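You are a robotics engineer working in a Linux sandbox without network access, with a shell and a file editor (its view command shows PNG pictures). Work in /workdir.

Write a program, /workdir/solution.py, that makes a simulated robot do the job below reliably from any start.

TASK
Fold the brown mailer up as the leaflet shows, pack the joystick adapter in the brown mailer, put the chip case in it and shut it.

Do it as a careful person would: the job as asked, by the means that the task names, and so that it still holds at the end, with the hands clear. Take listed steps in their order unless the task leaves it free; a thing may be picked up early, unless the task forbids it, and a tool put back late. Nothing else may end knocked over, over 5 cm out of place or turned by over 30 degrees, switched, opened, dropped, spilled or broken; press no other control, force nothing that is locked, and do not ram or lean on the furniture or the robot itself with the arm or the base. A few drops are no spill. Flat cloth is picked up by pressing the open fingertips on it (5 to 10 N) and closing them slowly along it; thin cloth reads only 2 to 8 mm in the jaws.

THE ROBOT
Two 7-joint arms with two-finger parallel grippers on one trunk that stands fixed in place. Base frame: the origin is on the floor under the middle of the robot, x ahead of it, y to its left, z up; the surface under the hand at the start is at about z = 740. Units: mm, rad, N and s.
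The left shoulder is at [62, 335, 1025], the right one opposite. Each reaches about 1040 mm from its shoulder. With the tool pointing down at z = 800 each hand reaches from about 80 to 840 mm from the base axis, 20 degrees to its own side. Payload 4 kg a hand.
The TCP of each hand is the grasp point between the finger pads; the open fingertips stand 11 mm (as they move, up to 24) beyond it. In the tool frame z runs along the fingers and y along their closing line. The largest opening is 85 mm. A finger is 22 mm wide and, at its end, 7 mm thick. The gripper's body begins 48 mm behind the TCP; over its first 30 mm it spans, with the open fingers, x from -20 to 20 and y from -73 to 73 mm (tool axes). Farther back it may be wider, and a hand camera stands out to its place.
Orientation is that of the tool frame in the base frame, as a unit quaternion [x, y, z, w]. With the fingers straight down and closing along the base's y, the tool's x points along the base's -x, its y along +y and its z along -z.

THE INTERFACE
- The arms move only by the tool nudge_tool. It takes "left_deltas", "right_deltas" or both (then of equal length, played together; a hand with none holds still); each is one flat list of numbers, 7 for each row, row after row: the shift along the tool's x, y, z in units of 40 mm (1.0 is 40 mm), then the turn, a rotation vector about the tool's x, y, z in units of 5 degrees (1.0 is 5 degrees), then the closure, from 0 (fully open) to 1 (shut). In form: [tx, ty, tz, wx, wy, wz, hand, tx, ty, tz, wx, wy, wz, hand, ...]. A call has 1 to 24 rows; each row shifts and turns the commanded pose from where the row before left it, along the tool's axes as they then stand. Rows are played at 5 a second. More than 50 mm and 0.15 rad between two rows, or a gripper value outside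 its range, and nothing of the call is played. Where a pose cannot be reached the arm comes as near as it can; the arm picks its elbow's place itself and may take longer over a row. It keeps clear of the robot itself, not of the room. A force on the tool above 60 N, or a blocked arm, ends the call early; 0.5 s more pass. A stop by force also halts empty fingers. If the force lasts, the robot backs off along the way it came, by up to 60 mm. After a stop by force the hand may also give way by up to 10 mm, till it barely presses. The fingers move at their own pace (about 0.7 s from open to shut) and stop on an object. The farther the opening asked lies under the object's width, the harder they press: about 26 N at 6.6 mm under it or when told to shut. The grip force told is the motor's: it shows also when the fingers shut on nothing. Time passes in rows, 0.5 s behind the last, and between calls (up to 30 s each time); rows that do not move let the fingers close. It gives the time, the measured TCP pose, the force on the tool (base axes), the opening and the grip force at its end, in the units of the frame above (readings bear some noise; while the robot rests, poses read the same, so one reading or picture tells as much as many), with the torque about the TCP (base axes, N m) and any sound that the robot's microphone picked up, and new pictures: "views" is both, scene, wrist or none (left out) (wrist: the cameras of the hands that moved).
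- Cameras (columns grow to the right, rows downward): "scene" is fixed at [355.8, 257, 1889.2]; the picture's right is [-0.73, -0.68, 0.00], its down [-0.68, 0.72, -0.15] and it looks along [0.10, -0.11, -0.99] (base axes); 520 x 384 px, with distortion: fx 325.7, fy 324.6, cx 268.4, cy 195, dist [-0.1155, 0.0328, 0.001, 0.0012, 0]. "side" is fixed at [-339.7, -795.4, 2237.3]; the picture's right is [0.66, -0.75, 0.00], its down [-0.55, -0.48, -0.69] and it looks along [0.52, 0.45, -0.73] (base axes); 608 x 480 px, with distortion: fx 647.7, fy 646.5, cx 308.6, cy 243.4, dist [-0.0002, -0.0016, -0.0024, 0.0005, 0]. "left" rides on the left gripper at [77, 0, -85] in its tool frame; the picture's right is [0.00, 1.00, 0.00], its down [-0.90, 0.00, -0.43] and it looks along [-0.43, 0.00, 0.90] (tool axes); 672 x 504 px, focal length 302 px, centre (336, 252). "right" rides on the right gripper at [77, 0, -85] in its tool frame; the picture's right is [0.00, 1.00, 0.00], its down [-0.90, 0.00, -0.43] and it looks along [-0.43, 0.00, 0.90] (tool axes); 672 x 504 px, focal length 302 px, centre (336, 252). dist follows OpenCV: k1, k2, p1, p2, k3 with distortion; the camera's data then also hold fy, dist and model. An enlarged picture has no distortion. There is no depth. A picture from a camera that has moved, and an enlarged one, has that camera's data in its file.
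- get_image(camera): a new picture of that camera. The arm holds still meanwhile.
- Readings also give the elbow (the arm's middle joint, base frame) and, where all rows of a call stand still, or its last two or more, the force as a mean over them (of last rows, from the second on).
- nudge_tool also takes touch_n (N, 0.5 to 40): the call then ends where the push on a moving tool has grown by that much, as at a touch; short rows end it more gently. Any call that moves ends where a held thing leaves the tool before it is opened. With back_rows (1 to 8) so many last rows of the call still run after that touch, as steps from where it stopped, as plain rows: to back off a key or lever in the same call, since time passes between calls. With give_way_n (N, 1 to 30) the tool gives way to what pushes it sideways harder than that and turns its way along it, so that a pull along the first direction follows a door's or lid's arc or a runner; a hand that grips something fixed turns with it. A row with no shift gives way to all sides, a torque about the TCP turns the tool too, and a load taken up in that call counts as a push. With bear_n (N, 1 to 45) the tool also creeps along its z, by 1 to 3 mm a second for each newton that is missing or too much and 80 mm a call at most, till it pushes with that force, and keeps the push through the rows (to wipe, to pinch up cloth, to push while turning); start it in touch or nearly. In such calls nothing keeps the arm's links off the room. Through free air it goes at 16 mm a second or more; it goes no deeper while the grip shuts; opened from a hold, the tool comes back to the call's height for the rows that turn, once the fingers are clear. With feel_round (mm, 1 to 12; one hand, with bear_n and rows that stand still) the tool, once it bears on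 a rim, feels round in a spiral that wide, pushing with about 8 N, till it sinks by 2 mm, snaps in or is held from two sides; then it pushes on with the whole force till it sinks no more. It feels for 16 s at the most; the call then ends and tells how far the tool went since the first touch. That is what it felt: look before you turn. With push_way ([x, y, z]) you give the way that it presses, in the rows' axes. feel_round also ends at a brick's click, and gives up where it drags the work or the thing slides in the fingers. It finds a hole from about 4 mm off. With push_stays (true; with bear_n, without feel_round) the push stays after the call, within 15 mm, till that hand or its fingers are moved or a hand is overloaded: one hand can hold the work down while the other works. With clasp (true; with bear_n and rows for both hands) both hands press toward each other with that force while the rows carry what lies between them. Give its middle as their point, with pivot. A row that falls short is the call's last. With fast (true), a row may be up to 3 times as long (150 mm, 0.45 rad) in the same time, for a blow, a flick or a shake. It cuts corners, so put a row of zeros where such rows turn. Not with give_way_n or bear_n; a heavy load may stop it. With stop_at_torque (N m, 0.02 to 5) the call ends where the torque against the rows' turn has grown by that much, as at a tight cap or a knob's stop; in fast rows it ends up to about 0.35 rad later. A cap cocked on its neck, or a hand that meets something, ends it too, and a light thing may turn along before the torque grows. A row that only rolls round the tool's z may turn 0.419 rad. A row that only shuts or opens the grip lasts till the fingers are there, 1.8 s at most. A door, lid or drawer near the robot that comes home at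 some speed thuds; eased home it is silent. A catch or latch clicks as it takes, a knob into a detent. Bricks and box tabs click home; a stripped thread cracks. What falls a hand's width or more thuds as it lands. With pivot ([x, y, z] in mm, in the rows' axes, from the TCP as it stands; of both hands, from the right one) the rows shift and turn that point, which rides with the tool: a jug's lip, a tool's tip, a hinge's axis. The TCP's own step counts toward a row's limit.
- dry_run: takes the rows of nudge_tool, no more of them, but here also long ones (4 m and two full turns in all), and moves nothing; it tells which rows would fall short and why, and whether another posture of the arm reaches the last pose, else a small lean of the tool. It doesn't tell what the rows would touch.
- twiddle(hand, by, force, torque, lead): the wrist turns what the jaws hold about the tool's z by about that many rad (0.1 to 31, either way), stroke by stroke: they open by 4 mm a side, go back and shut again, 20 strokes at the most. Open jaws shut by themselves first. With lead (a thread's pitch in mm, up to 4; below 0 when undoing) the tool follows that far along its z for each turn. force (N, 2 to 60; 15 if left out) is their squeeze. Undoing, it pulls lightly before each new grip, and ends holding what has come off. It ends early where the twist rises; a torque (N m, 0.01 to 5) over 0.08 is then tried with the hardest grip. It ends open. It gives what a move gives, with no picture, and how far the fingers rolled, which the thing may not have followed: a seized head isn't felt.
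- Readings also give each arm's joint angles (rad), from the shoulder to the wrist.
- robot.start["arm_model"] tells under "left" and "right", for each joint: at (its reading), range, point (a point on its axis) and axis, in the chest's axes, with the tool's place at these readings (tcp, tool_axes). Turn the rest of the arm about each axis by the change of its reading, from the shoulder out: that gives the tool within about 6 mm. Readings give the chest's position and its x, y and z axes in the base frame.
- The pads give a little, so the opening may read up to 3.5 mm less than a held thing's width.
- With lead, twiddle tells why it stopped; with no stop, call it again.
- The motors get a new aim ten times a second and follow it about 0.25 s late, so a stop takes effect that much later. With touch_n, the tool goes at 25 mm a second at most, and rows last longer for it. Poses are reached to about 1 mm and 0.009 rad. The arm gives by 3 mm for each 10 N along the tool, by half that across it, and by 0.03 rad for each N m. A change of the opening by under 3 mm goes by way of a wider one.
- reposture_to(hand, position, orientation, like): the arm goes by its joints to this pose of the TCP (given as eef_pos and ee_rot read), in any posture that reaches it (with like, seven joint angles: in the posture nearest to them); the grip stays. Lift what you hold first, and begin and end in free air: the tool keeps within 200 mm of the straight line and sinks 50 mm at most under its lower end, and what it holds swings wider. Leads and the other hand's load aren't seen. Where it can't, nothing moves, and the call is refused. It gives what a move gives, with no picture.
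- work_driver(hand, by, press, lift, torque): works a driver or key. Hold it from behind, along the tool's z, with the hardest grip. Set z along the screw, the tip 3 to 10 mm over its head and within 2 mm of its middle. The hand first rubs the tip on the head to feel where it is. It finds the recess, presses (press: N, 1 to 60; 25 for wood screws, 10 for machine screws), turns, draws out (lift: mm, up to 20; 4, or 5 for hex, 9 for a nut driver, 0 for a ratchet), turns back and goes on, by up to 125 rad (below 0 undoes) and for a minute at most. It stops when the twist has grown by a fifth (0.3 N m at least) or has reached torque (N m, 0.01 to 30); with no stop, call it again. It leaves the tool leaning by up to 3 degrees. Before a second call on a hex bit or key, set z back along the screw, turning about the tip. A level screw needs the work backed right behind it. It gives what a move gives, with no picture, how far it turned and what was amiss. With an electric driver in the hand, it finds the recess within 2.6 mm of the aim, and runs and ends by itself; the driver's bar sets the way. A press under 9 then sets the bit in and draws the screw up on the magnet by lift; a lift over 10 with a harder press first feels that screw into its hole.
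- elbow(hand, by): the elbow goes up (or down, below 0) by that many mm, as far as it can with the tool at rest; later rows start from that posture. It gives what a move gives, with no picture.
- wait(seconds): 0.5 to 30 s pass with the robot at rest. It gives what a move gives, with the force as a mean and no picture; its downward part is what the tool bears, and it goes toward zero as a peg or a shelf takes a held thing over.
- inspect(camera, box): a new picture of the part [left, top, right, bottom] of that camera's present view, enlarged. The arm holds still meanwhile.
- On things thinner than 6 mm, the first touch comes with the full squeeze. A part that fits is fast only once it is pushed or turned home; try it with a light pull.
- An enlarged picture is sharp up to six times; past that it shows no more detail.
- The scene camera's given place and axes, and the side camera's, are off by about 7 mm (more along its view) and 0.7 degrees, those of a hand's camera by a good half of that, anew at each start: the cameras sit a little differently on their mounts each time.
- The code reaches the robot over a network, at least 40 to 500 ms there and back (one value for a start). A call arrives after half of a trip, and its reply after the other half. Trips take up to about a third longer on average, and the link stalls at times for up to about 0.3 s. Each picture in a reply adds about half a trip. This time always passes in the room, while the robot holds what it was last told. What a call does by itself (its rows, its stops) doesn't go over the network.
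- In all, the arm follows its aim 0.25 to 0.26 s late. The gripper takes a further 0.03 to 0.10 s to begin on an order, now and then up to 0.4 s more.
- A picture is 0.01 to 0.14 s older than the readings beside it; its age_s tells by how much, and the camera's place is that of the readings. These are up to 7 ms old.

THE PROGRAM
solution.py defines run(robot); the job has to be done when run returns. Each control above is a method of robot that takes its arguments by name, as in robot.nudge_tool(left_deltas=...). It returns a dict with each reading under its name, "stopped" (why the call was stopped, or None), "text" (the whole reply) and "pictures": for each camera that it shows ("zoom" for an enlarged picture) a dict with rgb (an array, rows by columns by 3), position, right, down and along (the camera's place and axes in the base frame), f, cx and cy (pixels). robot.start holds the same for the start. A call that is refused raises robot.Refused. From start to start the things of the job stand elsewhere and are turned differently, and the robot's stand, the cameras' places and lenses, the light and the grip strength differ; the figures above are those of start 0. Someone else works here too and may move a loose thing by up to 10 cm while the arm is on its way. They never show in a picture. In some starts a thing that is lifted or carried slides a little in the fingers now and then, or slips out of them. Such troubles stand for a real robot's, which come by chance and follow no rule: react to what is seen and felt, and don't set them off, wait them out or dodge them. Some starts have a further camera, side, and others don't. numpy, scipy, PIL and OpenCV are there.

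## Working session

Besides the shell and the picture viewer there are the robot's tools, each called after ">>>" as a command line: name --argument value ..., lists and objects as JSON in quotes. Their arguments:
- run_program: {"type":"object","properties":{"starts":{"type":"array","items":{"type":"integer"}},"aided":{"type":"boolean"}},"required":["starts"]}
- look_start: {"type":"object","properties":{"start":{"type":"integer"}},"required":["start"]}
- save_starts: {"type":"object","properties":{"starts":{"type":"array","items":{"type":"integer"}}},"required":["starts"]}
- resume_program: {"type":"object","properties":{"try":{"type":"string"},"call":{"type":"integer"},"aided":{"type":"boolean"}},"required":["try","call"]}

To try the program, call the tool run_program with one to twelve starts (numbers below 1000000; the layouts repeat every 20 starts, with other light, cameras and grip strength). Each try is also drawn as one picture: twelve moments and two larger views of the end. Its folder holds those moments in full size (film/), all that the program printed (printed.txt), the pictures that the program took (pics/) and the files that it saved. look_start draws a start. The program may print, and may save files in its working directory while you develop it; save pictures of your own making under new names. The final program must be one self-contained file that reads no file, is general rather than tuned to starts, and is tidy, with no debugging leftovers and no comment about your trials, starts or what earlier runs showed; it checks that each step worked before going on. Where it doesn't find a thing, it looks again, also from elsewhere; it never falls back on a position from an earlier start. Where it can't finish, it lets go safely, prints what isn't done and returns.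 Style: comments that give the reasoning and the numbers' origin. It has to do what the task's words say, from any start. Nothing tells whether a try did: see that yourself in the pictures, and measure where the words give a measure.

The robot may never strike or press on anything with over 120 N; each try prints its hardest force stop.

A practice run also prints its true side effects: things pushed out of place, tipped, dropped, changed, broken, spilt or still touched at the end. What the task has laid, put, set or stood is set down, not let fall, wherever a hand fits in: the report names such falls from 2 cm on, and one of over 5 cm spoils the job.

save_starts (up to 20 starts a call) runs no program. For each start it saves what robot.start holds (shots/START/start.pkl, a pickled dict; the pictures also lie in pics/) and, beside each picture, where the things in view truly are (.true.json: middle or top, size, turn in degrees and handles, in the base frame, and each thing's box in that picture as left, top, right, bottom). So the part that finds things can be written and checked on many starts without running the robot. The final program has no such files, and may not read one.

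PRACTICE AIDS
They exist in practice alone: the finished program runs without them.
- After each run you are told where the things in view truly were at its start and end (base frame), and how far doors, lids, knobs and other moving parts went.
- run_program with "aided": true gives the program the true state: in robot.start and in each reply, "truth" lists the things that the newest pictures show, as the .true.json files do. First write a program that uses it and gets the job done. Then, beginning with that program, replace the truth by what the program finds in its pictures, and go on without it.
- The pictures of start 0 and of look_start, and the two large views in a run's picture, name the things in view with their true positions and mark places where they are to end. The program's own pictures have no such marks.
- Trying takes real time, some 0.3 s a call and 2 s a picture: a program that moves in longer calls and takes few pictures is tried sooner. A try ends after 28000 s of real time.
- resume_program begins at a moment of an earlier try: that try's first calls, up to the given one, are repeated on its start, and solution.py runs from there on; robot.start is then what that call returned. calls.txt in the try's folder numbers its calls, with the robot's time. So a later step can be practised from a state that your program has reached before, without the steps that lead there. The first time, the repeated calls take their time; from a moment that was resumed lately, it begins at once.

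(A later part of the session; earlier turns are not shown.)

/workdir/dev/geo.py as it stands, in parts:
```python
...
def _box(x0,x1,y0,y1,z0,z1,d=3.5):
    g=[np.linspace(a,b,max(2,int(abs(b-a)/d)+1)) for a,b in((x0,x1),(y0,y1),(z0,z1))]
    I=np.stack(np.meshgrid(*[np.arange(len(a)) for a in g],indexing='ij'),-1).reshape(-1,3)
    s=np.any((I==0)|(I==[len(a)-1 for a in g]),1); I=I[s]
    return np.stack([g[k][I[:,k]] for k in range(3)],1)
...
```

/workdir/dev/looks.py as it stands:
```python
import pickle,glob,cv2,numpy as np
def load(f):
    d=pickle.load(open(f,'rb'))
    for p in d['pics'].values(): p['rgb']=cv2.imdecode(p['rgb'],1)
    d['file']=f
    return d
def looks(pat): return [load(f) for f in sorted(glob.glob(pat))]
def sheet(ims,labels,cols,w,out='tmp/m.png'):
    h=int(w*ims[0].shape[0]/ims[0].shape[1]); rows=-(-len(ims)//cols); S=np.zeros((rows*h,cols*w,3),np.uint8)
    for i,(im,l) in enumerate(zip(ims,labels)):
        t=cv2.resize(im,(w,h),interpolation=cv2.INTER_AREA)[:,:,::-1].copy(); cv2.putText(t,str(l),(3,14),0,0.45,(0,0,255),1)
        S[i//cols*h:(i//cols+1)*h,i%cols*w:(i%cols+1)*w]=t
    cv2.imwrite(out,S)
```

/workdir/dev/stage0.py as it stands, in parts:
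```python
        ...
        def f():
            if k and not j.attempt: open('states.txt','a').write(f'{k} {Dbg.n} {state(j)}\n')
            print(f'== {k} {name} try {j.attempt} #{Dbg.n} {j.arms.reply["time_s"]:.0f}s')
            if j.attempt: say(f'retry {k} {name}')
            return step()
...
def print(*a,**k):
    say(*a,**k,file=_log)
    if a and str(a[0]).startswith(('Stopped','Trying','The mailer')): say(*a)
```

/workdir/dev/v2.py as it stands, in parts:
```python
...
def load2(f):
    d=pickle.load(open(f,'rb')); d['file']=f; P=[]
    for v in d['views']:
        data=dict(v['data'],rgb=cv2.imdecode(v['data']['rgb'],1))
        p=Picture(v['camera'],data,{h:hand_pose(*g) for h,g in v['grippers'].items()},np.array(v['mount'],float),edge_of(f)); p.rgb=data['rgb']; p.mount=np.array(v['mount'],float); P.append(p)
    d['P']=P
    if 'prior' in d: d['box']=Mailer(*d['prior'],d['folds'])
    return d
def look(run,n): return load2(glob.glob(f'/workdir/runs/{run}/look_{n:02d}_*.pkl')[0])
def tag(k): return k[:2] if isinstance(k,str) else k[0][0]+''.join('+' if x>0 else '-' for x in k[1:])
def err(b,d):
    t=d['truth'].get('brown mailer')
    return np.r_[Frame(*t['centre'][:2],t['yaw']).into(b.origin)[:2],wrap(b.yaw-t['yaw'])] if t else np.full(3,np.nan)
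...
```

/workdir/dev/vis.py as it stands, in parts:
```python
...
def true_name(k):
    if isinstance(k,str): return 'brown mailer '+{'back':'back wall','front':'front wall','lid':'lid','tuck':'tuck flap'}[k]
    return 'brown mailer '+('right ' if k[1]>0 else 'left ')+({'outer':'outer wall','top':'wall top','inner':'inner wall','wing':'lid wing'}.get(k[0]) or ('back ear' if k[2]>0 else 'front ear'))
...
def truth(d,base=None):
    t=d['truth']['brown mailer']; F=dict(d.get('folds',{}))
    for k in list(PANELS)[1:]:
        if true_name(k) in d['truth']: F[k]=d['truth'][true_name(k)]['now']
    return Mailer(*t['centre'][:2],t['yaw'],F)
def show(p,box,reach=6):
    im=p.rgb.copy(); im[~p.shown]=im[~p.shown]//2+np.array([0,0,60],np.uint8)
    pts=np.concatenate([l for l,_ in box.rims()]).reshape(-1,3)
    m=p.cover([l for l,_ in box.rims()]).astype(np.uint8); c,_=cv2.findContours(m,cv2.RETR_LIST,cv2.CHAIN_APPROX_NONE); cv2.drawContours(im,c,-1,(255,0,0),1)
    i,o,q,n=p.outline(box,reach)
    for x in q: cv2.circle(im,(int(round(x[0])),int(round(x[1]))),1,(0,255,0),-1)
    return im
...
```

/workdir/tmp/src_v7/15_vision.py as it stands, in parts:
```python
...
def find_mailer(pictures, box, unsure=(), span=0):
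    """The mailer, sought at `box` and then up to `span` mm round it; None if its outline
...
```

```bash
cd /workdir; cat src/90_job.py; cat dev/mk.sh
```

```text
# ---------------------------------------------------------------- the job
class Job:
    """The steps of the job. Each starts from what was last seen, and returns whether it is seen to be done."""

    def __init__(self, robot):
        self.arms = Arms(robot)
        self.eyes = Eyes(self.arms)
        self.box = None
        self.places, self.sides = {}, {}       # for each item, where it was last seen and which hand packs it
        self.holder = None                     # the side of the hand that pinches the front wall
        self.unsure = []                       # hinges that were worked on since the last look
        self.rooms = {}                        # on each side, a spot to put an item aside
        self.attempt = 0

    def steps(self):
        return [('find the blank and the things to pack', self.survey),
                ('clear the work place', self.clear_place),
                ('bring the blank to the work place', self.bring_blank),
                ('fold up the back wall', self.back_wall),
                ('fold up the front wall', self.front_wall),
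                ('fold in the left ears', lambda: self.ears(1, -60)),
                ('fold in the right ears', lambda: self.ears(-1, -10)),
                ('stand the back wall upright', self.square_up),
                ('roll and lock the right side wall', lambda: self.side_wall(-1, -10)),
                ('roll and lock the left side wall', lambda: self.side_wall(1, -130)),
                ('pack the joystick adapter', lambda: self.pack(ADAPTER)),
                ('pack the chip case', lambda: self.pack(CHIP_CASE)),
                ('fold the tuck flap', self.tuck_flap),
                ('fold in the left wing', lambda: self.wing(1, -130)),
                ('fold in the right wing', lambda: self.wing(-1, -10)),
                ('shut the lid', self.lid)]

    def carry_out(self, step):
        for attempt in range(4):
            self.attempt = attempt
            try:
                if step():
                    return
            except Setback as setback:
                print('Trying again:', setback)
                self.let_everything_go()
                self.seek_mailer()
        raise Trouble('it did not work in four tries')

    def let_everything_go(self):
        """The holder goes last, so that the box stays put while the other hand backs out.
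        A second round frees a hand to which the other was in the way."""
        for side in 2 * sorted(HAND_OF, key=lambda side: side == self.holder):
            hand = HAND_OF[side]
            with suppress(Setback):
                if holds_item(self.arms, hand) and self.eyes.edge:
                    now = self.arms.aim[hand]
                    set_down(self.arms, hand, ROOM, vec(*now.tip[:2], 0), now.axes)
                self.arms.withdraw(hand)
        self.holder = None

    # ---- looking
    def survey(self):
        start = [self.eyes.picture(*shown) for shown in self.arms.robot.start['pictures'].items() if shown[0] != 'side']
        # The left hand may start so near the wall that its camera has no room to swing round.
        now = self.arms.aim['left']
        self.arms.travel({'left': [now.shifted(vec(0, min(260 - now.tip[1], 0), 0))]})
        for pictures in chain([start], self.eyes.look_around()):
            self.box = self.box or self.eyes.find_blank(pictures)
            self.eyes.edge = self.eyes.edge or find_edge(pictures)
            for item in (ADAPTER, CHIP_CASE):
                self.places[item] = self.places.get(item) or self.eyes.edge and find_item(pictures, item, self.eyes.edge)
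            if self.box and all(self.places.values()):
                self.sides = dict(zip(sorted(self.places, key=lambda item: self.places[item].y), (-1, 1)))
                self.rooms = {side: find_room(pictures, side, self.eyes.edge) for side in HAND_OF}
                return True
        raise Trouble('not all of them are to be seen')

    def expect(self, folds):
        self.box, self.unsure = self.box.folded(folds), self.unsure + list(folds)

    def see(self, pictures):
        box = find_mailer(pictures, self.box, self.unsure, 100)
        if box is None:
            raise Setback('the mailer is not as it should be')
        self.box, self.unsure = box, []

    def seek_mailer(self):
        for pictures in self.eyes.look_around():
            box = find_mailer(pictures, self.box, self.unsure, 200) if self.box else None
            if box:
                self.box, self.unsure = box, []
                return
        raise Trouble('the mailer is not to be seen')

    def watch(self, side, overhead=False):
        """Looks at the box from two heights at one end. Only from `overhead` do the wings stand out against the table."""
        hand, rest, high = HAND_OF[side], rest_pose(self.box, side), high_pose(self.box, side)
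        self.arms.go(hand, rest, 100)
        pictures = self.eyes.pictures(hand)
        for pose in (high, top_pose(self.box, side)) if overhead else (high,):
            self.arms.travel({hand: [pose]})
            pictures += self.eyes.pictures(hand)
        self.arms.travel({hand: [high, rest] if overhead else [rest]})
        self.see(pictures)

    def watch_front(self):
        """Looks at the long walls from two places before the front."""
        pictures = []
        for spot, camera in (((-110, -170, 210), 215), ((-12, -150, 170), 180)):
            self.arms.go('left', self.box.pose(spot, attitude(camera, -90, 15), OPEN), 50)
            pictures += self.eyes.pictures('left')
        self.see(pictures)

    def seek_item(self, item):
        """Looks from where the hand is, then from higher up, then from the lookouts. An item
        that has slipped may lie on its side; at last a glimpse of a part of it will do."""
        side = self.sides[item]
        hand, seen = HAND_OF[side], []

        def views():
            yield self.eyes.pictures(hand)
            now = self.arms.aim[hand]
            self.arms.travel({hand: [now.shifted(max(TABLE + 190 - now.tip[2], 20) * UP, 70)]})
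            yield self.eyes.pictures(hand, 'scene')
            yield from self.eyes.look_around([side])

        for pictures in views():
            seen += pictures
            place = find_item(pictures, item, self.eyes.edge) or find_item(pictures[:1], item.on_its_side(), self.eyes.edge, 7)
            if place:
                break
        self.places[item] = place or find_item(seen, item, self.eyes.edge, 30)
        if not self.places[item]:
            raise Trouble('the %s is not to be seen' % item.name)
        return self.places[item]

    # ---- handling
    def release(self):
        if self.holder:
            let_go(self.arms, self.box, self.holder)
        self.holder = None

    def present(self, side, y):
        """The other hand takes the front wall and brings the box to `y`, for this side's hand to
        work on. The farther that hand has to lean out, the farther the box moves away from it."""
        arms, goal = self.arms, end_place(self.eyes.edge, y)
        if self.holder == -side and pinches_card(arms, -side) and self.box.near(goal, 7, 2.5):
            return
        for _ in range(3):
            self.release()
            clear = end_place(self.eyes.edge, side * max(side * self.box.y, side * y))
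            arms.go(HAND_OF[side], rest_pose(clear, side), 100)
            take_wall(arms, self.box, -side)
            self.holder = -side
            if not (pinches_card(arms, -side) and carry(arms, self.box, -side, goal)):
                break
            self.box = self.box.at(goal)
            self.watch(side)
            if self.box.near(goal, 7, 2.5):            # else the wall has slid in the jaws
                arms.set_elbow(HAND_OF[side], 50 + 20 * side)
                return
        raise Setback('the front wall is not held')

    def is_inside(self, item):
        return (abs(self.box.into(self.places[item].origin)[:2]) < (80, 52)).all()

    def pick_up(self, item):
        """Looks once more from just above the item, since someone may have moved it meanwhile."""
        arms, hand = self.arms, HAND_OF[self.sides[item]]
        for _ in range(8):
            aim = self.places[item]
            hover = holding(ROOM, vec(aim.x, aim.y, 45), item_axes(hand, aim), 70)
            arms.go(hand, hover, 120 if np.linalg.norm(hover.tip - arms.aim[hand].tip) > 60 else 0)
            place = self.seek_item(item)
            off = Rotation.from_matrix(arms.aim[hand].axes.T @ item_axes(hand, place)).as_rotvec(degrees=True)
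            if (np.linalg.norm(arms.aim[hand].tip - hover.tip) > 10 or not place.near(aim, 25)
                    or np.hypot(*off[:2]) > 15 or abs(wrap(2 * off[2])) > 40):
                continue
            if np.linalg.norm(way_in(hand, place)) > 1:
                self.places[item] = draw_in(arms, hand, item, place)
            elif grasp(arms, hand, place):
                return
        raise Trouble('the %s cannot be picked up' % item.name)

    # ---- the steps
    def clear_place(self):
        for item, side in self.sides.items():
            if side * self.places[item].y < (250 if side > 0 else 335):
                self.pick_up(item)
                if not put_aside(self.arms, side, self.rooms[side]):
                    self.arms.withdraw(HAND_OF[side])
                self.seek_item(item)
                if side * self.places[item].y < 335:
                    return False
        return True

    def bring_blank(self):
        """Ends with two looks from each hand at the whole blank, which fix their cameras' mounts to a millimetre."""
        for _ in range(8):
            self.box = slide_blank(self.arms, self.eyes, self.box)
            pictures = self.eyes.pictures(*HANDS)
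            self.box = self.eyes.find_blank(pictures, self.box) or self.box
            if self.box.near(work_place(self.eyes.edge), 20, 4):
                break
        else:
            return False
        for camera, height in ((40, 190), (-110, 250)):
            views = {hand: ROOM.pose((self.box.x, self.box.y - 50 + side * 165, height), attitude(side * camera), OPEN)
                     for side, hand in HAND_OF.items()}
            self.arms.travel({hand: self.arms.transit(hand, view, 150) for hand, view in views.items()})
            pictures += self.eyes.pictures(*HANDS)
        seen = self.eyes.find_blank(pictures, self.box)
        if seen is None:
            raise Setback('the blank is not at the work place')
        self.box = seen
        return seen.near(work_place(self.eyes.edge), 25, 5)

    def back_wall(self):
        box = self.box
        # An ear's foot rests on the side wall's panel, which bends it back.
        self.expect({'back': 90})
        self.box = self.box.folded({'lid': -10, 'tuck': 8, ('ear', 1, 1): -26, ('ear', -1, 1): -26})
        raise_lid(self.arms, box)
        crease_back_wall(self.arms, box)
        self.watch_front()
        return self.box.folds['back'] > 70

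    def front_wall(self):
        box = self.box
        self.expect({'front': 90})
        self.box = self.box.folded({('ear', 1, -1): -18, ('ear', -1, -1): -18})
        fold_front_wall(self.arms, box)
        self.watch_front()
        return self.box.folds['front'] > 75

    def ears(self, side, y):
        self.present(side, y)
        ears = [('ear', side, end) for end in (1, -1)]
        for ear in ears:
            if self.box.folds[ear] < 60:
                self.expect({ear: 88})
                fold_ear(self.arms, self.box, side, ear[2])
        self.watch(side)
        return all(self.box.folds[ear] >= 60 for ear in ears)

    def square_up(self):
        if self.box.folds['back'] < 85:
            self.present(-1, -10)
            right_back_wall(self.arms, self.box, -1, 5 * self.attempt)
            self.expect({'back': 90})
            self.watch(-1)
        return self.box.folds['back'] > 83

    def side_wall(self, side, y):
        self.present(side, y)
        arms, box = self.arms, self.box
        self.expect({('outer', side): 90, ('top', side): 82, ('inner', side): 98})
        self.box = self.box.folded({'front': 90, ('ear', side, 1): 90, ('ear', side, -1): 90})
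        if box.folds['outer', side] < 25:
            raise_side(arms, box, side)
        if box.folds['outer', side] < 75:
            roll_side(arms, box, side)
        else:
            arms.go(HAND_OF[side], end_pose(box, side, (82, 95), -4, 40, 0), 100)
        clicked = lock_side(arms, box, side)
        self.watch(side)
        # Unlocked, it would spring open; so one that stands after a second squeeze holds too.
        return self.box.folds['outer', side] >= 75 and (clicked or self.attempt > 0)

    def pack(self, item):
        side = self.sides[item]
        self.release()
        if not self.is_inside(item):
            self.pick_up(item)
            if lay_in(self.arms, self.box, side):
                self.places[item] = Frame(*self.box.out((side * 30, 2, 0))[:2], self.box.yaw)
            else:
                self.arms.withdraw(HAND_OF[side])
                self.seek_item(item)
        packed = self.is_inside(item)
        self.watch(side)
        return packed

    def tuck_flap(self):
        self.present(1, -130)
        box = self.box
        self.expect({'tuck': 57})
        crease_tuck(self.arms, box)
        self.watch(1)
        return self.box.folds['tuck'] > 40

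    def wing(self, side, y):
        self.present(side, y)
        self.expect({('wing', side): 88})
        felt = crease_wing(self.arms, self.box, side)
        self.watch(side)
        return (felt or self.attempt > 0) and self.box.folds['wing', side] > 72

    def lid(self):
        upright = elevation_of(self.box) > 75          # else a try has left it over the front wall
        if upright:
            self.present(-1, -10)
            self.expect({('wing', side): self.box.folds['wing', side] for side in HAND_OF})
        self.release()
        self.watch(-1, overhead=upright)
        for side, y in ((1, -130), (-1, -10)):
            if upright and self.box.folds['wing', side] < 78:      # it would land on the side wall
                self.wing(side, y)
                return False
        box = self.box
        # A shut lid has no outline of its own, so the fit starts from one that stands ajar.
        self.expect({'lid': 72, 'tuck': 102})
        shut_lid(self.arms, box, -1)
        self.arms.go('left', rest_pose(box, 1), 100)
        self.watch(-1)
        return elevation_of(self.box) < 7      # the side walls hide the last 4 degrees


def run(robot):
    job = Job(robot)
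    steps = job.steps()
    try:
        while steps:
            job.carry_out(steps[0][1])
            del steps[0]
        print('The mailer is folded, packed and shut.')
    except (Trouble, Setback, robot.Refused) as trouble:
        print('Stopped: %s. Not done: %s.' % (trouble, '; '.join(name for name, _ in steps)))
        with suppress(robot.Refused):
            job.let_everything_go()
#!/bin/sh
# usage: dev/mk.sh  < run-function   -> solution.py = src + dbg + stdin
cd /workdir; cat src/*.py dev/dbg.py dev/edges.py dev/stage0.py > solution.py; cat >> solution.py; python3 -m py_compile solution.py
```

```bash
cd /workdir; cat dev/f.sh; awk '/^== 4/,/^== 5/' runs/060_start41/log.txt | sh dev/f.sh 150 | head -60; cat dev/resume.py
```

```text
#!/bin/sh
# filter a log from stdin
sed -E 's/ cpu[0-9.]+//; s/ ey-?[0-9]+//; s/the held thing left the tool; the commanded pose is now the measured one/HELD/; s/ +$//; s/ +/ /g; s/\[ /[/g' | cut -c1-${1:-150}
== 4 fold up the front wall try 0 #67 136s
#68 ~fold_front_ 138s l [-14.7 -160.4 50.5] d[-2.7 1.1 0.5] e0 F[0.3 0.2 0. ] w39.8
#69 ~fold_front_ 139s l [-11.1 -161.9 40.5] d[0.9 -0.4 0.5] e0 F[-1. 0. 0.4] w39.8
#70 ~elbow 147.2 -263.3
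#72 ~fold_front_ 149s r [4.6 -29. 31. ] d[-0.4 -1. 1. ] e0 F[-0.4 0.7 -1.2] w0.0
#73 fold_front_ 151s r [6.7 11.9 4.6] d[1.7 -2.1 8.5] e1 F[4.6 0.8 24. ] w0.0
#74 kink_flap 153s l [-11.6 -101. 3. ] d[0.4 -0.4 2.1] e0 F[0.8 -1. 2.3] w39.8
#75 kink_flap 156s l [-12.3 -94. 2.6] d[-0.3 6.6 1.7] e1 F[0.9 -10. 4.6] w41.6
#76 kink_flap 159s l [-13. -81.1 37.7] d[-0.6 -2.5 1.5] e0 F[-1.6 -10.8 2.8] w41.6
#77 kink_flap 160s l [-12. -106.4 39.5] d[0. 6.3 1.5] e1 F[-0.8 -0.3 0.4] w39.6
#78 fold_front_ 164s l [-10.3 -82.2 43.7] d[1.7 -2.9 -1. ] e1 F[-2. -1.9 -2.6] w40.2
#79 fold_front_ 167s l [-12.6 -13.6 35.5] d[-0.6 -7.1 1.4] e1 F[0.8 -7. 5.3] w27.2
#80 set_crease 169s l [-12.6 -12.7 29. ] d[-0.6 -8.9 0.1] e1 F[2.2 -11.9 7. ] w28.0
#81 STOP ['left_deltas'] stopped in row 4 (left hand): HELD [0.1, 1.2, 3.7] [-2.1, 0.2, 2.4]
#82 move 171s r [5.4 15.3 5.5] d[0.4 1.3 9.4] e0 F[-0.6 -1.3 2.8] w0.0
#83 move 172s l [-12.5 -9.5 33.2] d[-0.5 -4.8 2.5] e0 F[0.9 -3.7 5.4] w26.9
#83 set_crease 172s l [-12.5 -9.5 33.2] d[-0.5 -4.8 2.5] e0 F[0.9 -3.7 5.4] w26.9
#84 set_crease 184s l [-12.5 -9.3 33. ] F[0.2 -2.7 5.4] w26.9
#84 set_crease 184s r [5.5 16. 5.3] F[0.8 -0.3 3. ] w0.0
#85 fold_front_ 187s l [-11.1 -91.4 97.1] d[0.9 -4.4 0.4] e0 F[-0.6 0.2 -0.4] w25.7
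#86 fold_front_ 188s r [5.5 -8.5 94.8] d[0.5 2.5 8.7] e0 F[-0.4 0.8 -0.1] w0.0
#87 ~watch_front 190s l [-44. -117.9 133.3] d[0.1 -0.3 -1.5] e0 F[-0.9 -0.6 -1.2] w85.0
#88 ~watch_front 191s l [-111.7 -166.5 209.3] d[-1.7 3.5 -0.7] e0 F[0.1 0.7 0.3] w85.0
#90 ~watch_front 193s l [-9.7 -153.7 172.1] d[2.3 -3.7 2.1] e0 F[0.2 0.3 -0.2] w85.0
@10 492,-20,-180.2 s0.81 err[0.1 0.6] -0.2 fr=93/80 ba=86/84 li=-5/-2 tu=8/10
== 5 fold in the left ears try 0 #91 193s
# usage: python3 dev/resume.py RUNDIR STEP [LAST] [offset] < extra  -> builds solution.py, prints the call number
import sys,subprocess
d,k=sys.argv[1],sys.argv[2]; last=sys.argv[3] if len(sys.argv)>3 else 99
l=[l for l in open(f'/workdir/runs/{d}/states.txt') if l.split()[0]==k][0].split(' ',2)
subprocess.run(['sh','dev/mk.sh'],input=f'Dbg.state={l[2]}Dbg.first={k}; Dbg.last={last}; Dbg.n={l[1]}\n'+sys.stdin.read(),text=True,cwd='/workdir'); print('call',l[1])
```

```bash
cd /workdir; cat dev/dbg.py; cat dev/stage0.py; cat dev/edges.py | head -20
```

```text
# ---- dev helpers
np.set_printoptions(precision=1,suppress=True,linewidth=200)
class Dbg: frame=ROOM; n=0; T={}; joints=False; quiet=False; both=False
def short(n): return ''.join(w[0] for w in n.split()[2:]) if n.startswith('brown mailer ') else n[:4]
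def note_truth(r,show=True):
    T=r.get('truth') or []
    o=[]
    for t in T:
        Dbg.T[t['name']]=t
        if t['name']=='brown mailer': o.append(f" M{Dbg.frame.into(t['centre'])} y{wrap(t['yaw']-Dbg.frame.yaw):.1f} t{t['tilt']}")
        if 'now' in t and abs(t['now'])>0.9:
            k=short(t['name']); k={'brown mailer left lid wing':'lW','brown mailer right lid wing':'rW'}.get(t['name'],k)
            o.append(k+f"={t['now']:.0f}")
    if show and T and not Dbg.quiet: print('    T',' '.join(sorted(o)))
class Spy:
    def __init__(s,r): s.r=r; s.start=dict(r.start); s.start.setdefault('arm_model',ARM_MODEL); s.Refused=r.Refused; note_truth(r.start,False)
    def __getattr__(s,k):
        def f(**kw):
            r=getattr(s.r,k)(**kw); Dbg.n+=1
            if k in('get_image','inspect'): note_truth(r,False)
            if k=='nudge_tool' and r['stopped']: print(f'#{Dbg.n} STOP',list(kw)[:2],r['stopped'][:200],r['left_ft_force'],r['right_ft_force'])
            if k=='reposture_to': print(f'#{Dbg.n} ~elbow',r['left_elbow'][1],r['right_elbow'][1],r['stopped'] or '')
            return r
        return f
_move=Arms.move; _wait=Arms.wait
import sys
def who():
    f=sys._getframe(3)
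    if f.f_code.co_name=='travel':
        f=f.f_back
        if f.f_code.co_name=='go': f=f.f_back
        return '~'+f.f_code.co_name[:11]
    return f.f_code.co_name[:11]
def _report(a,hands,paths=None):
    F=Dbg.frame
    if Dbg.quiet and not a.reply['stopped']: return
    for h in hands:
        p=a.pose(h); s=''
        if paths:
            g=paths[h][-1]; s=f'd{(p.tip-g.tip)@F.axes} e{np.degrees(Rotation.from_matrix(p.axes.T@g.axes).magnitude()):.0f}'
        q=np.array(a.reply[h+'_joint angles']); lim=np.array([3.05,2.2,3.05,2.53,3.05,2.04,3.05]); near=[f'J{i+1}={q[i]:.2f}' for i in range(7) if abs(q[i])>lim[i]-0.2 or (i==3 and q[i]<0.3)]
        print(f"#{Dbg.n} {who()} {a.reply['time_s']:.0f}s {h[0]} {F.into(p.tip)} {s} F{a.force(h)@F.axes} w{p.width:.1f}",*near,f"ey{a.reply[h+'_elbow'][1]:.0f}",(' '.join(f'{x:.2f}' for x in q) if Dbg.joints else ''),(a.reply['stopped'] or '')[8:100],a.reply.get('heard',''))
def move(a,paths,step=40,**kw):
    try: return _move(a,paths,step,**kw)
    finally: _report(a,list(paths),paths)
def wait(a,t): _wait(a,t); _report(a,HANDS)
Arms.move=move; Arms.wait=wait
def peek(a,cam='side'):
    return a.robot.get_image(camera=cam)
def true_frame(a,cam='scene',name='brown mailer'):
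    Dbg.T.pop(name,None)
    for c in (cam,'side','left','right'):
        peek(a,c)
        if name in Dbg.T: break
    t=Dbg.T[name]; f=Frame(t['centre'][0],t['centre'][1],t['yaw'])
    if name=='brown mailer': Dbg.frame=f
    return f
def variant(a,opts):
    t=Dbg.T['brown mailer']['centre']; L=list(EDGES); k=min(range(20),key=lambda i:np.hypot(L[i][0]-t[0],L[i][1]-t[1]))
    v=opts.get(k,list(opts.values())[0]); print('variant',v); return v
def quiet(q): Dbg.quiet=q
ARM_MODEL={'left': {'at': [0.59481, 0.55536, 1.00932, 1.44374, -0.47037, 1.39871, -2.71626], 'range': [[-3.05433, 3.05433], [-2.19911, 2.19911], [-3.05433, 3.05433], [0.03491, 2.53073], [-3.05433, 3.05433], [-2.04204, 2.04204], [-3.05433, 3.05433]], 'point': [[60.0, 330.0, -128.4], [63.0, 334.5, 0.0], [158.5, 277.6, 178.8], [252.2, 210.0, 354.7], [441.2, 289.4, 316.3], [536.3, 332.3, 298.2], [536.5, 332.1, 130.7]], 'axis': [[0.0, 0.0, -1.0], [0.5603, 0.8283, 0.0], [0.4367, -0.2954, 0.8497], [-0.2974, 0.844, 0.4463], [0.8975, 0.4065, -0.1707], [-0.4126, 0.9109, -0.0002], [0.0006, 0.0, -1.0]], 'slides': [False, False, False, False, False, False, False], 'tcp': [536.6, 332.1, -11.3], 'tool_axes': [[-1.0, 0.0, -0.0006], [0.0, 1.0, 0.0], [0.0006, 0.0, -1.0]]}, 'right': {'at': [0.19321, 0.59498, -0.48398, 1.19398, 0.26721, 1.41354, 2.49512], 'range': [[-3.05433, 3.05433], [-2.19911, 2.19911], [-3.05433, 3.05433], [0.03491, 2.53073], [-3.05433, 3.05433], [-2.04204, 2.04204], [-3.05433, 3.05433]], 'point': [[60.0, -330.0, -128.4], [61.0, -335.3, 0.0], [178.0, -318.9, 174.2], [290.2, -291.2, 350.1], [451.0, -162.1, 319.1], [534.4, -98.9, 302.5], [534.4, -98.8, 135.1]], 'axis': [[0.0, 0.0, 1.0], [-0.192, 0.9814, 0.0], [-0.5501, -0.1076, -0.8281], [-0.548, 0.7948, 0.2608], [-0.7883, -0.595, 0.1566], [-0.6024, 0.7982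, -0.0001], [-0.0001, 0.0, 1.0]], 'slides': [False, False, False, False, False, False, False], 'tcp': [534.4, -98.8, -7.0], 'tool_axes': [[-1.0, 0.0, -0.0001], [0.0, 1.0, 0.0], [0.0001, 0.0, -1.0]]}}
_log=open('log.txt','w',buffering=1); say=print
def print(*a,**k): say(*a,**k,file=_log)
_find_blank=Eyes.find_blank
def find_blank(e,pictures,near=None):
    b=_find_blank(e,pictures,near); store('blank',pictures,near=near and (near.x,near.y,near.yaw))
    if b: Dbg.frame=b
    print(f'@{Dbg.looks} blank',b and f'{b.x:.0f},{b.y:.0f},{b.yaw:.1f} s{b.share:.2f} {against(b)}'); Dbg.T={k:v for k,v in Dbg.T.items() if 'mailer' not in k}
    return b
Eyes.find_blank=find_blank
import pickle,time,traceback
def true_name(k):
    if isinstance(k,str): return 'brown mailer '+{'back':'back wall','front':'front wall','lid':'lid','tuck':'tuck flap'}[k]
    return 'brown mailer '+('right ' if k[1]>0 else 'left ')+({'outer':'outer wall','top':'wall top','inner':'inner wall','wing':'lid wing'}.get(k[0]) or ('back ear' if k[2]>0 else 'front ear'))
def tag(k): return k[:2] if isinstance(k,str) else k[0][0]+''.join('+' if x>0 else '-' for x in k[1:])
Dbg.looks=0; Dbg.save=True; Dbg.share=0
_picture=Eyes.picture
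def picture(e,camera,data=None):
    data=data or e.arms.robot.get_image(camera=camera)['pictures'][camera]
    p=_picture(e,camera,data); k=e.arms.reply
    p.keep=dict(camera=camera,data=data,mount=e.mounts.get(camera,np.zeros(6)),grippers={h:(k[h+'_eef_pos'],k[h+'_ee_rot'],k[h+'_width']) for h in HANDS})
    return p
Eyes.picture=picture
def store(kind,pictures,**extra):
    Dbg.looks+=1
    if Dbg.save: pickle.dump(dict(tag=kind,views=[dict(p.keep,data=dict(p.keep['data'],rgb=cv2.imencode('.png',p.keep['data']['rgb'])[1])) for p in pictures],truth=dict(Dbg.T),**extra),open(f'look_{Dbg.looks:02d}_{kind}.pkl','wb'))
_find_mailer=find_mailer; _fit=fit_mailer; _find_item=find_item
def fit_mailer(*a,**k):
    b,g=_fit(*a,**k); b.share=g
    if k.get('mounts'): print('  mounts',{c:m for c,m in k['mounts'].items()},f'{g:.2f}',against(b))
    return b,g
def against(b):
    t=Dbg.T.get('brown mailer')
    return f"err{Frame(*t['centre'][:2],t['yaw']).into(b.origin)[:2]} {wrap(b.yaw-t['yaw']):.1f}" if t else ''
def find_mailer(pictures,box,unsure=(),span=0):
    t=time.process_time(); b=_find_mailer(pictures,box,unsure,span)
    store('box',pictures,prior=(box.x,box.y,box.yaw),folds=dict(box.folds),unsure=list(unsure),span=span)
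    if b is None: print(f'@{Dbg.looks} NO MAILER')
    else:
        Dbg.frame=b; T=lambda k:Dbg.T.get(true_name(k),{}).get('now')
        print(f'@{Dbg.looks} {b.x:.0f},{b.y:.0f},{b.yaw:.1f} s{b.share:.2f} cpu{time.process_time()-t:.1f}',against(b),' '.join(f"{tag(k)}={v:.0f}"+(f'/{T(k):.0f}' if T(k) is not None else '') for k,v in b.folds.items() if k in unsure or isinstance(k,str) or (T(k) is not None and abs(T(k)-v)>8)))
    Dbg.T={k:v for k,v in Dbg.T.items() if 'mailer' not in k}
    return b
def find_item(pictures,item,edge,tolerance=12):
    f=_find_item(pictures,item,edge,tolerance); t=Dbg.T.get(item.name)
    if tolerance==12: store('item',pictures,name=item.name,edge=edge)
    print(f'@{Dbg.looks} {item.name[:4]} tol{tolerance}',f and f'{f.x:.0f},{f.y:.0f},{f.yaw:.0f}',t and (t['centre'],t['yaw'],t['tilt']))
    return f
ITEMS={'a':ADAPTER,'c':CHIP_CASE}
def state(j):
    r=lambda x:round(float(x),2); F=lambda f:(r(f.x),r(f.y),r(f.yaw))
    return dict(box=F(j.box),folds={k:r(v) for k,v in j.box.folds.items()},edge=r(j.eyes.edge),holder=j.holder,mounts={c:[r(x) for x in m] for c,m in j.eyes.mounts.items()},
      places={k:F(j.places[i]) for k,i in ITEMS.items()},rooms={s:F(f) for s,f in j.rooms.items()},widths={h:r(j.arms.aim[h].width) for h in HANDS})
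_carry_out=Job.carry_out; _steps=Job.steps; _init=Job.__init__
Dbg.state=None; Dbg.first=0; Dbg.last=99; Dbg.only=None
def init(j,robot):
    _init(j,Spy(robot)); S=Dbg.state
    if S:
        j.box=Mailer(*S['box'],S['folds']); j.eyes.edge=S['edge']; j.holder=S['holder']; j.eyes.mounts={c:np.array(m) for c,m in S['mounts'].items()}; Dbg.frame=j.box
        j.places={ITEMS[k]:Frame(*f) for k,f in S['places'].items()}; j.sides={ADAPTER:1,CHIP_CASE:-1}; j.rooms={s:Frame(*f) for s,f in S['rooms'].items()}
        for h,w in S['widths'].items(): j.arms.resync(h,w)
def steps(j):
    def wrapped(k,name,step):
        def f():
            if k and not j.attempt: open('states.txt','a').write(f'{k} {Dbg.n} {state(j)}\n')
            print(f'== {k} {name} try {j.attempt} #{Dbg.n} {j.arms.reply["time_s"]:.0f}s')
            if j.attempt: say(f'retry {k} {name}')
            return step()
        return name,f
    return [wrapped(k,*s) for k,s in enumerate(_steps(j)) if Dbg.first<=k<=Dbg.last]
Job.__init__=init; Job.steps=steps
def print(*a,**k):
    say(*a,**k,file=_log)
    if a and str(a[0]).startswith(('Stopped','Trying','The mailer')): say(*a)
EDGES={(528, 219): 365, (513, 129): 315, (605, 67): 365, (477, 174): 315, (507, 218): 315, (583, 62): 265, (546, 13): 365, (513, 213): 365, (577, 237): 415, (403, 192): 215, (453, 212): 265, (563, 175): 415, (478, 192): 315, (469, 41): 215, (530, 235): 315, (380, 136): 215, (478, 65): 315, (551, 73): 315, (516, 124): 315, (461, 148): 265}
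def true_edge(box): return EDGES[min(EDGES,key=lambda k:np.hypot(k[0]-box.x,k[1]-box.y))]
```

```bash
cd /workdir; for d in runs/060_start* runs/058_start*; do echo -n "$(basename $d): "; awk '/^== 10/,0' $d/log.txt | grep -oE "ba=[0-9]+/[0-9]+" | sed 's/ba=//' | tr '\n' ' '; echo; done
```

```text
060_start41: 87/88 87/88 87/88 91/91 90/91 89/91 
060_start47: 86/87 86/87 85/87 91/91 90/91 91/91 
060_start49: 89/89 89/89 89/89 90/91 91/91 91/91 
060_start50: 86/87 86/87 86/87 89/90 90/90 90/90 
060_start51: 89/87 87/87 95/87 95/89 93/89 95/91 
060_start53: 88/88 88/88 88/88 90/90 89/90 89/90 
060_start54: 87/87 85/87 85/87 90/91 90/91 91/91 
060_start55: 85/86 85/86 85/86 89/89 89/89 90/89 
060_start56: 87/87 86/87 86/87 90/90 90/90 90/90 
060_start57: 87/87 87/87 87/87 90/91 90/91 91/91 
058_start21: 86/87 86/87 85/87 91/90 90/90 90/90 
058_start24: 87/88 87/88 87/88 90/89 88/89 89/90 
058_start31: 85/87 86/87 85/87 89/91 91/91 91/91 
058_start32: 87/88 86/88 87/88 90/90 90/90 89/90 
058_start33: 87/88 86/88 87/88 89/89 88/89 89/89 
058_start34: 86/87 87/87 87/87 89/90 90/90 91/90 
058_start36: 87/88 88/88 88/88 90/89 89/89 90/89 
058_start37: 86/86 86/86 85/86 92/91 91/91 92/91 
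058_start38: 87/88 88/88 88/88 91/91 92/91 93/91 
058_start39: 86/87 87/87 87/87 91/90 90/90 90/90 
```

```bash
cd /workdir; awk '/^== 10/,0' runs/060_start51/log.txt | grep -E "^@|^==" | grep -v tol | sh dev/f.sh 150; cat dev/v2.py; ls runs/060_start51 | tr '\n' ' '
```

```text
== 10 pack the joystick adapter try 0 #200 411s
@21 496,-132,90.6 s0.89 err[1.2 0.6] 0.6 fr=90/90 ba=89/87 li=-3/-0 tu=10/11
== 11 pack the chip case try 0 #224 457s
@25 497,-132,90.6 s0.97 err[0.7 0. ] 0.6 fr=90/90 ba=87 li=-0/-0 tu=11/11
== 12 fold the tuck flap try 0 #243 489s
@26 495,-129,90.3 s0.94 err[0.2 -0.2] 0.3 fr=90/90 ba=87/87 li=-1/-0 tu=10
@27 496,-128,89.9 s0.94 err[0.8 -0.6] -0.1 fr=90/90 ba=95/87 li=0/0 tu=57 w-=-17/1
== 13 fold in the left wing try 0 #275 540s
@28 495,-129,89.9 s0.97 err[0.4 -0.2] -0.1 fr=90/90 ba=95/89 li=-0/-4 tu=57 w+=88 w-=-17/1
== 14 fold in the right wing try 0 #287 560s
@29 495,-8,90.4 s0.95 err[1.8 0. ] 0.4 fr=90/90 ba=93/89 li=-11/-4 tu=58
@30 495,-8,90.1 s0.96 err[1.7 0.1] 0.1 fr=90/89 ba=95/91 li=-12/-4 tu=58 w-=88
== 15 shut the lid try 0 #308 602s
# offline helpers for the look_NN_*.pkl files of runs >= 047
import sys; sys.path.insert(0,'/workdir/dev')
from vis import *
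def load2(f):
    d=pickle.load(open(f,'rb')); d['file']=f; P=[]
    for v in d['views']:
        data=dict(v['data'],rgb=cv2.imdecode(v['data']['rgb'],1))
        p=Picture(v['camera'],data,{h:hand_pose(*g) for h,g in v['grippers'].items()},np.array(v['mount'],float),edge_of(f)); p.rgb=data['rgb']; p.mount=np.array(v['mount'],float); P.append(p)
    d['P']=P
    if 'prior' in d: d['box']=Mailer(*d['prior'],d['folds'])
    return d
def look(run,n): return load2(glob.glob(f'/workdir/runs/{run}/look_{n:02d}_*.pkl')[0])
def tag(k): return k[:2] if isinstance(k,str) else k[0][0]+''.join('+' if x>0 else '-' for x in k[1:])
def err(b,d):
    t=d['truth'].get('brown mailer')
    return np.r_[Frame(*t['centre'][:2],t['yaw']).into(b.origin)[:2],wrap(b.yaw-t['yaw'])] if t else np.full(3,np.nan)
import os,re
def edge_of(f):
    try: return float(re.search(r"'edge': ([\d.]+)",open(os.path.dirname(f)+'/states.txt').read()).group(1))
    except Exception: return 0
calls.txt film film.png log.txt look_01_blank.pkl look_02_item.pkl look_03_item.pkl look_04_item.pkl look_05_item.pkl look_06_blank.pkl look_07_blank.pkl look_08_blank.pkl look_09_box.pkl look_10_box.pkl look_11_box.pkl look_12_box.pkl look_13_box.pkl look_14_box.pkl look_15_box.pkl look_16_box.pkl look_17_box.pkl look_18_box.pkl look_19_item.pkl look_20_item.pkl look_21_box.pkl look_22_item.pkl look_23_item.pkl look_24_item.pkl look_25_box.pkl look_26_box.pkl look_27_box.pkl look_28_box.pkl look_29_box.pkl look_30_box.pkl pics printed.txt solution.py states.txt 
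```

```bash
cd /workdir; cat dev/vis.py | head -60; cat > tmp/t51.py <<'E'
import sys; sys.path.insert(0,'/workdir/dev')
from v2 import *
d=look('060_start51',27)
print(d['unsure'],{tag(k):round(v) for k,v in d['box'].folds.items()})
b=find_mailer(d['P'],d['box'],d['unsure'],100)
print({tag(k):round(v) for k,v in b.folds.items()})
print({tag(k):v for k,v in truth(d).folds.items()} if truth(d) else None)
im=np.hstack([show(p,b) for p in d['P']]); cv2.imwrite('/workdir/tmp/m.png',im[...,::-1])
E
python3 tmp/t51.py
```

```text
import sys,json,time; sys.path.insert(0,'/workdir/dev')
from looks import *
for _f in sorted(glob.glob('/workdir/src/*.py')): exec(compile(open(_f).read(),_f,'exec'))
np.set_printoptions(precision=1,suppress=True,linewidth=200)
def true_name(k):
    if isinstance(k,str): return 'brown mailer '+{'back':'back wall','front':'front wall','lid':'lid','tuck':'tuck flap'}[k]
    return 'brown mailer '+('right ' if k[1]>0 else 'left ')+({'outer':'outer wall','top':'wall top','inner':'inner wall','wing':'lid wing'}.get(k[0]) or ('back ear' if k[2]>0 else 'front ear'))
def hand_pose(tcp,rot,w):
    A=Rotation.from_quat(rot).as_matrix(); w=min(max(w,0),85); return Pose(np.array(tcp)+A[:,2]*tip_reach(w),A,w)
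def pics(d):
    G=d.get('grippers') or {h:(p['tcp'],p['rot'],p['width']) for h,p in d['pics'].items()}
    G={h:hand_pose(*g) for h,g in G.items()}; o=[]
    for h,p in d['pics'].items(): q=Picture(h,p,G,np.zeros(6),0); q.rgb=p['rgb']; o.append(q)
    return o
def truth(d,base=None):
    t=d['truth']['brown mailer']; F=dict(d.get('folds',{}))
    for k in list(PANELS)[1:]:
        if true_name(k) in d['truth']: F[k]=d['truth'][true_name(k)]['now']
    return Mailer(*t['centre'][:2],t['yaw'],F)
def show(p,box,reach=6):
    im=p.rgb.copy(); im[~p.shown]=im[~p.shown]//2+np.array([0,0,60],np.uint8)
    pts=np.concatenate([l for l,_ in box.rims()]).reshape(-1,3)
    m=p.cover([l for l,_ in box.rims()]).astype(np.uint8); c,_=cv2.findContours(m,cv2.RETR_LIST,cv2.CHAIN_APPROX_NONE); cv2.drawContours(im,c,-1,(255,0,0),1)
    i,o,q,n=p.outline(box,reach)
    for x in q: cv2.circle(im,(int(round(x[0])),int(round(x[1]))),1,(0,255,0),-1)
    return im
def shot(n):
    s=pickle.load(open(f'/workdir/shots/{n}/start.pkl','rb'))
    T={t['name']:t for f in glob.glob(f'/workdir/shots/{n}/pics/*.true.json') for t in json.load(open(f))['things']}
    return dict(pics=s['pictures'],truth=T,grippers={h:(s[h+'_eef_pos'],s[h+'_ee_rot'],s[h+'_width']) for h in HANDS})
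def fake(pose,others={},hand='left'):
    A=pose.axes; d=dict(position=pose.tcp+A@vec(77,0,-85),right=A@vec(0,1,0),down=A@vec(-.903,0,-.4295),along=A@vec(-.4295,0,.903),f=302.3,cx=336,cy=252,rgb=np.full((504,672,3),170,np.uint8))
    p=Picture(hand,d,{hand:pose,**others}); p.rgb=d['rgb']; return p
def paint(p,box):
    rgb=np.full((504,672,3),(200,196,185),np.uint8); R=box.rims()
    for l,_ in sorted(R,key=lambda r:-np.linalg.norm(r[0].mean((0,1))-p.position)):
        m=p.cover([l]); rgb[m]=(170,140,103); c,_=cv2.findContours(m.astype('u1'),cv2.RETR_LIST,cv2.CHAIN_APPROX_NONE); cv2.drawContours(rgb,c,-1,(150,123,90),1)
    return rgb
def info(pose,box,others,H):
    p=fake(pose,others); rgb=paint(p,box); A=pose.axes
    p=Picture('left',dict(position=p.position,right=p.axes[0],down=p.axes[1],along=p.axes[2],f=302.3,cx=336,cy=252,rgb=rgb),{'left':pose,**others}); p.rgb=rgb
    i,o,q,n=p.outline(box,3)
    f=lambda b:(p.project(np.concatenate([l for l,_ in b.rims()]).reshape(-1,3)[i])*o).sum(1)
    J=[f(Mailer(box.x+1,box.y,box.yaw,box.folds)),f(Mailer(box.x,box.y+1,box.yaw,box.folds)),f(Mailer(box.x,box.y,box.yaw+1,box.folds))]+[f(box.folded({k:box.folds[k]+1})) for k in H]
    J=(np.array(J)-f(box)).T; C=np.linalg.inv(J.T@J/4+np.diag(1/np.r_[30,30,10,[10]*len(H)]**2.))
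    return p,np.sqrt(np.diag(C))
['tuck'] {'fr': 90, 'ba': 87, 'li': -1, 'tu': 57, 'e++': 90, 'e+-': 90, 'o+': 90, 't+': 82, 'i+': 98, 'w+': 0, 'e-+': 90, 'e--': 90, 'o-': 90, 't-': 82, 'i-': 98, 'w-': 1}
{'fr': 90, 'ba': 95, 'li': 0, 'tu': 57, 'e++': 90, 'e+-': 90, 'o+': 90, 't+': 82, 'i+': 98, 'w+': 25, 'e-+': 90, 'e--': 90, 'o-': 90, 't-': 82, 'i-': 98, 'w-': -17}
{'fr': 89.8, 'ba': 86.7, 'li': 0.2, 'tu': 57, 'e++': 90, 'e+-': 89.5, 'o+': 90, 't+': 82.2, 'i+': 97.1, 'w+': np.float64(0.14279503712696845), 'e-+': 89.5, 'e--': 89.5, 'o-': 89.6, 't-': 82.8, 'i-': 96.5, 'w-': 0.9}
```

View /workdir/tmp/m.png

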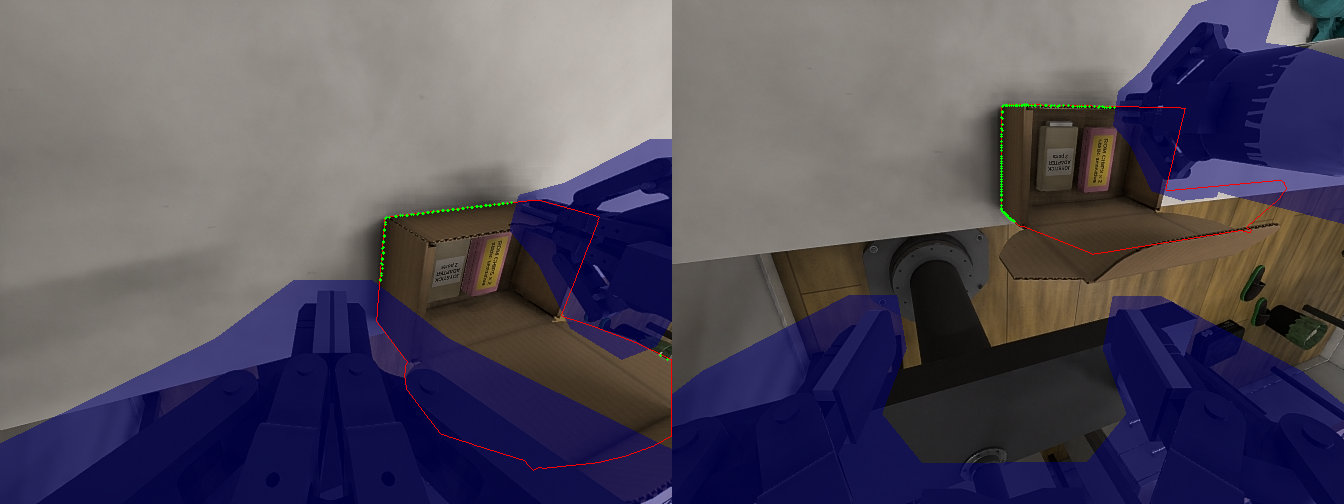

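```bash
cd /workdir; nproc; ls runs/0{47,52,58,60}_start*/look_*_box.pkl | wc -l; cat > dev/regress.py <<'E'
# usage: python3 dev/regress.py NAME [patchfile]  -> refits all saved looks, stores errors
import sys,os; os.environ['OMP_NUM_THREADS']='1'; os.environ['OPENBLAS_NUM_THREADS']='1'
sys.path.insert(0,'/workdir/dev')
import vis
if len(sys.argv)>2: exec(open(sys.argv[2]).read(),vis.__dict__)
from v2 import *
from multiprocessing import Pool
cv2.setNumThreads(1)
def one(f):
    d=load2(f)
    if 'brown mailer' not in d['truth']: return f,None
    b=vis.find_mailer(d['P'],d['box'],d['unsure'],d['span'])
    if b is None: return f,'none'
    T={k:d['truth'][true_name(k)]['now'] for k in b.folds if true_name(k) in d['truth']}
    return f,(err(b,d),{tag(k):(b.folds[k],T[k]) for k in T})
if __name__=='__main__':
    F=sorted(f for r in ('052','058','060') for f in glob.glob(f'/workdir/runs/{r}_start*/look_*_box.pkl'))
    with Pool(os.cpu_count()) as p: R=dict(p.map(one,F,4))
    pickle.dump(R,open(f'/workdir/tmp/reg_{sys.argv[1]}.pkl','wb'))
    G={f:r for f,r in R.items() if r and r!='none'}
    print(len(G),'none',[f[14:] for f,r in R.items() if r=='none'])
    E=np.abs([r[0] for r in G.values()]); print('place rms',np.sqrt((E**2).mean(0)).round(2).tolist(),'max',E.max(0))
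    for k in ('fr','ba','li','tu','w+','w-'):
        e=np.array([r[1][k][0]-r[1][k][1] for r in G.values() if k in r[1]]); print(k,len(e),'rms %.1f max %.0f n>5 %d n>10 %d'%(np.sqrt((e**2).mean()),abs(e).max(),(abs(e)>5).sum(),(abs(e)>10).sum()))
E
time python3 dev/regress.py base
```

```text
2
712
581 none ['058_start34/look_10_box.pkl']
place rms [0.91, 0.92, 0.35] max [3.1 3.4 1.2]
fr 581 rms 1.5 max 12 n>5 15 n>10 1
ba 483 rms 1.3 max 9 n>5 6 n>10 0
li 581 rms 2.3 max 15 n>5 36 n>10 3
tu 191 rms 4.0 max 18 n>5 16 n>10 12
w+ 456 rms 2.4 max 23 n>5 19 n>10 2
w- 427 rms 2.6 max 18 n>5 17 n>10 3
real	6m20.450s
user	10m38.075s
sys	0m17.944s
```

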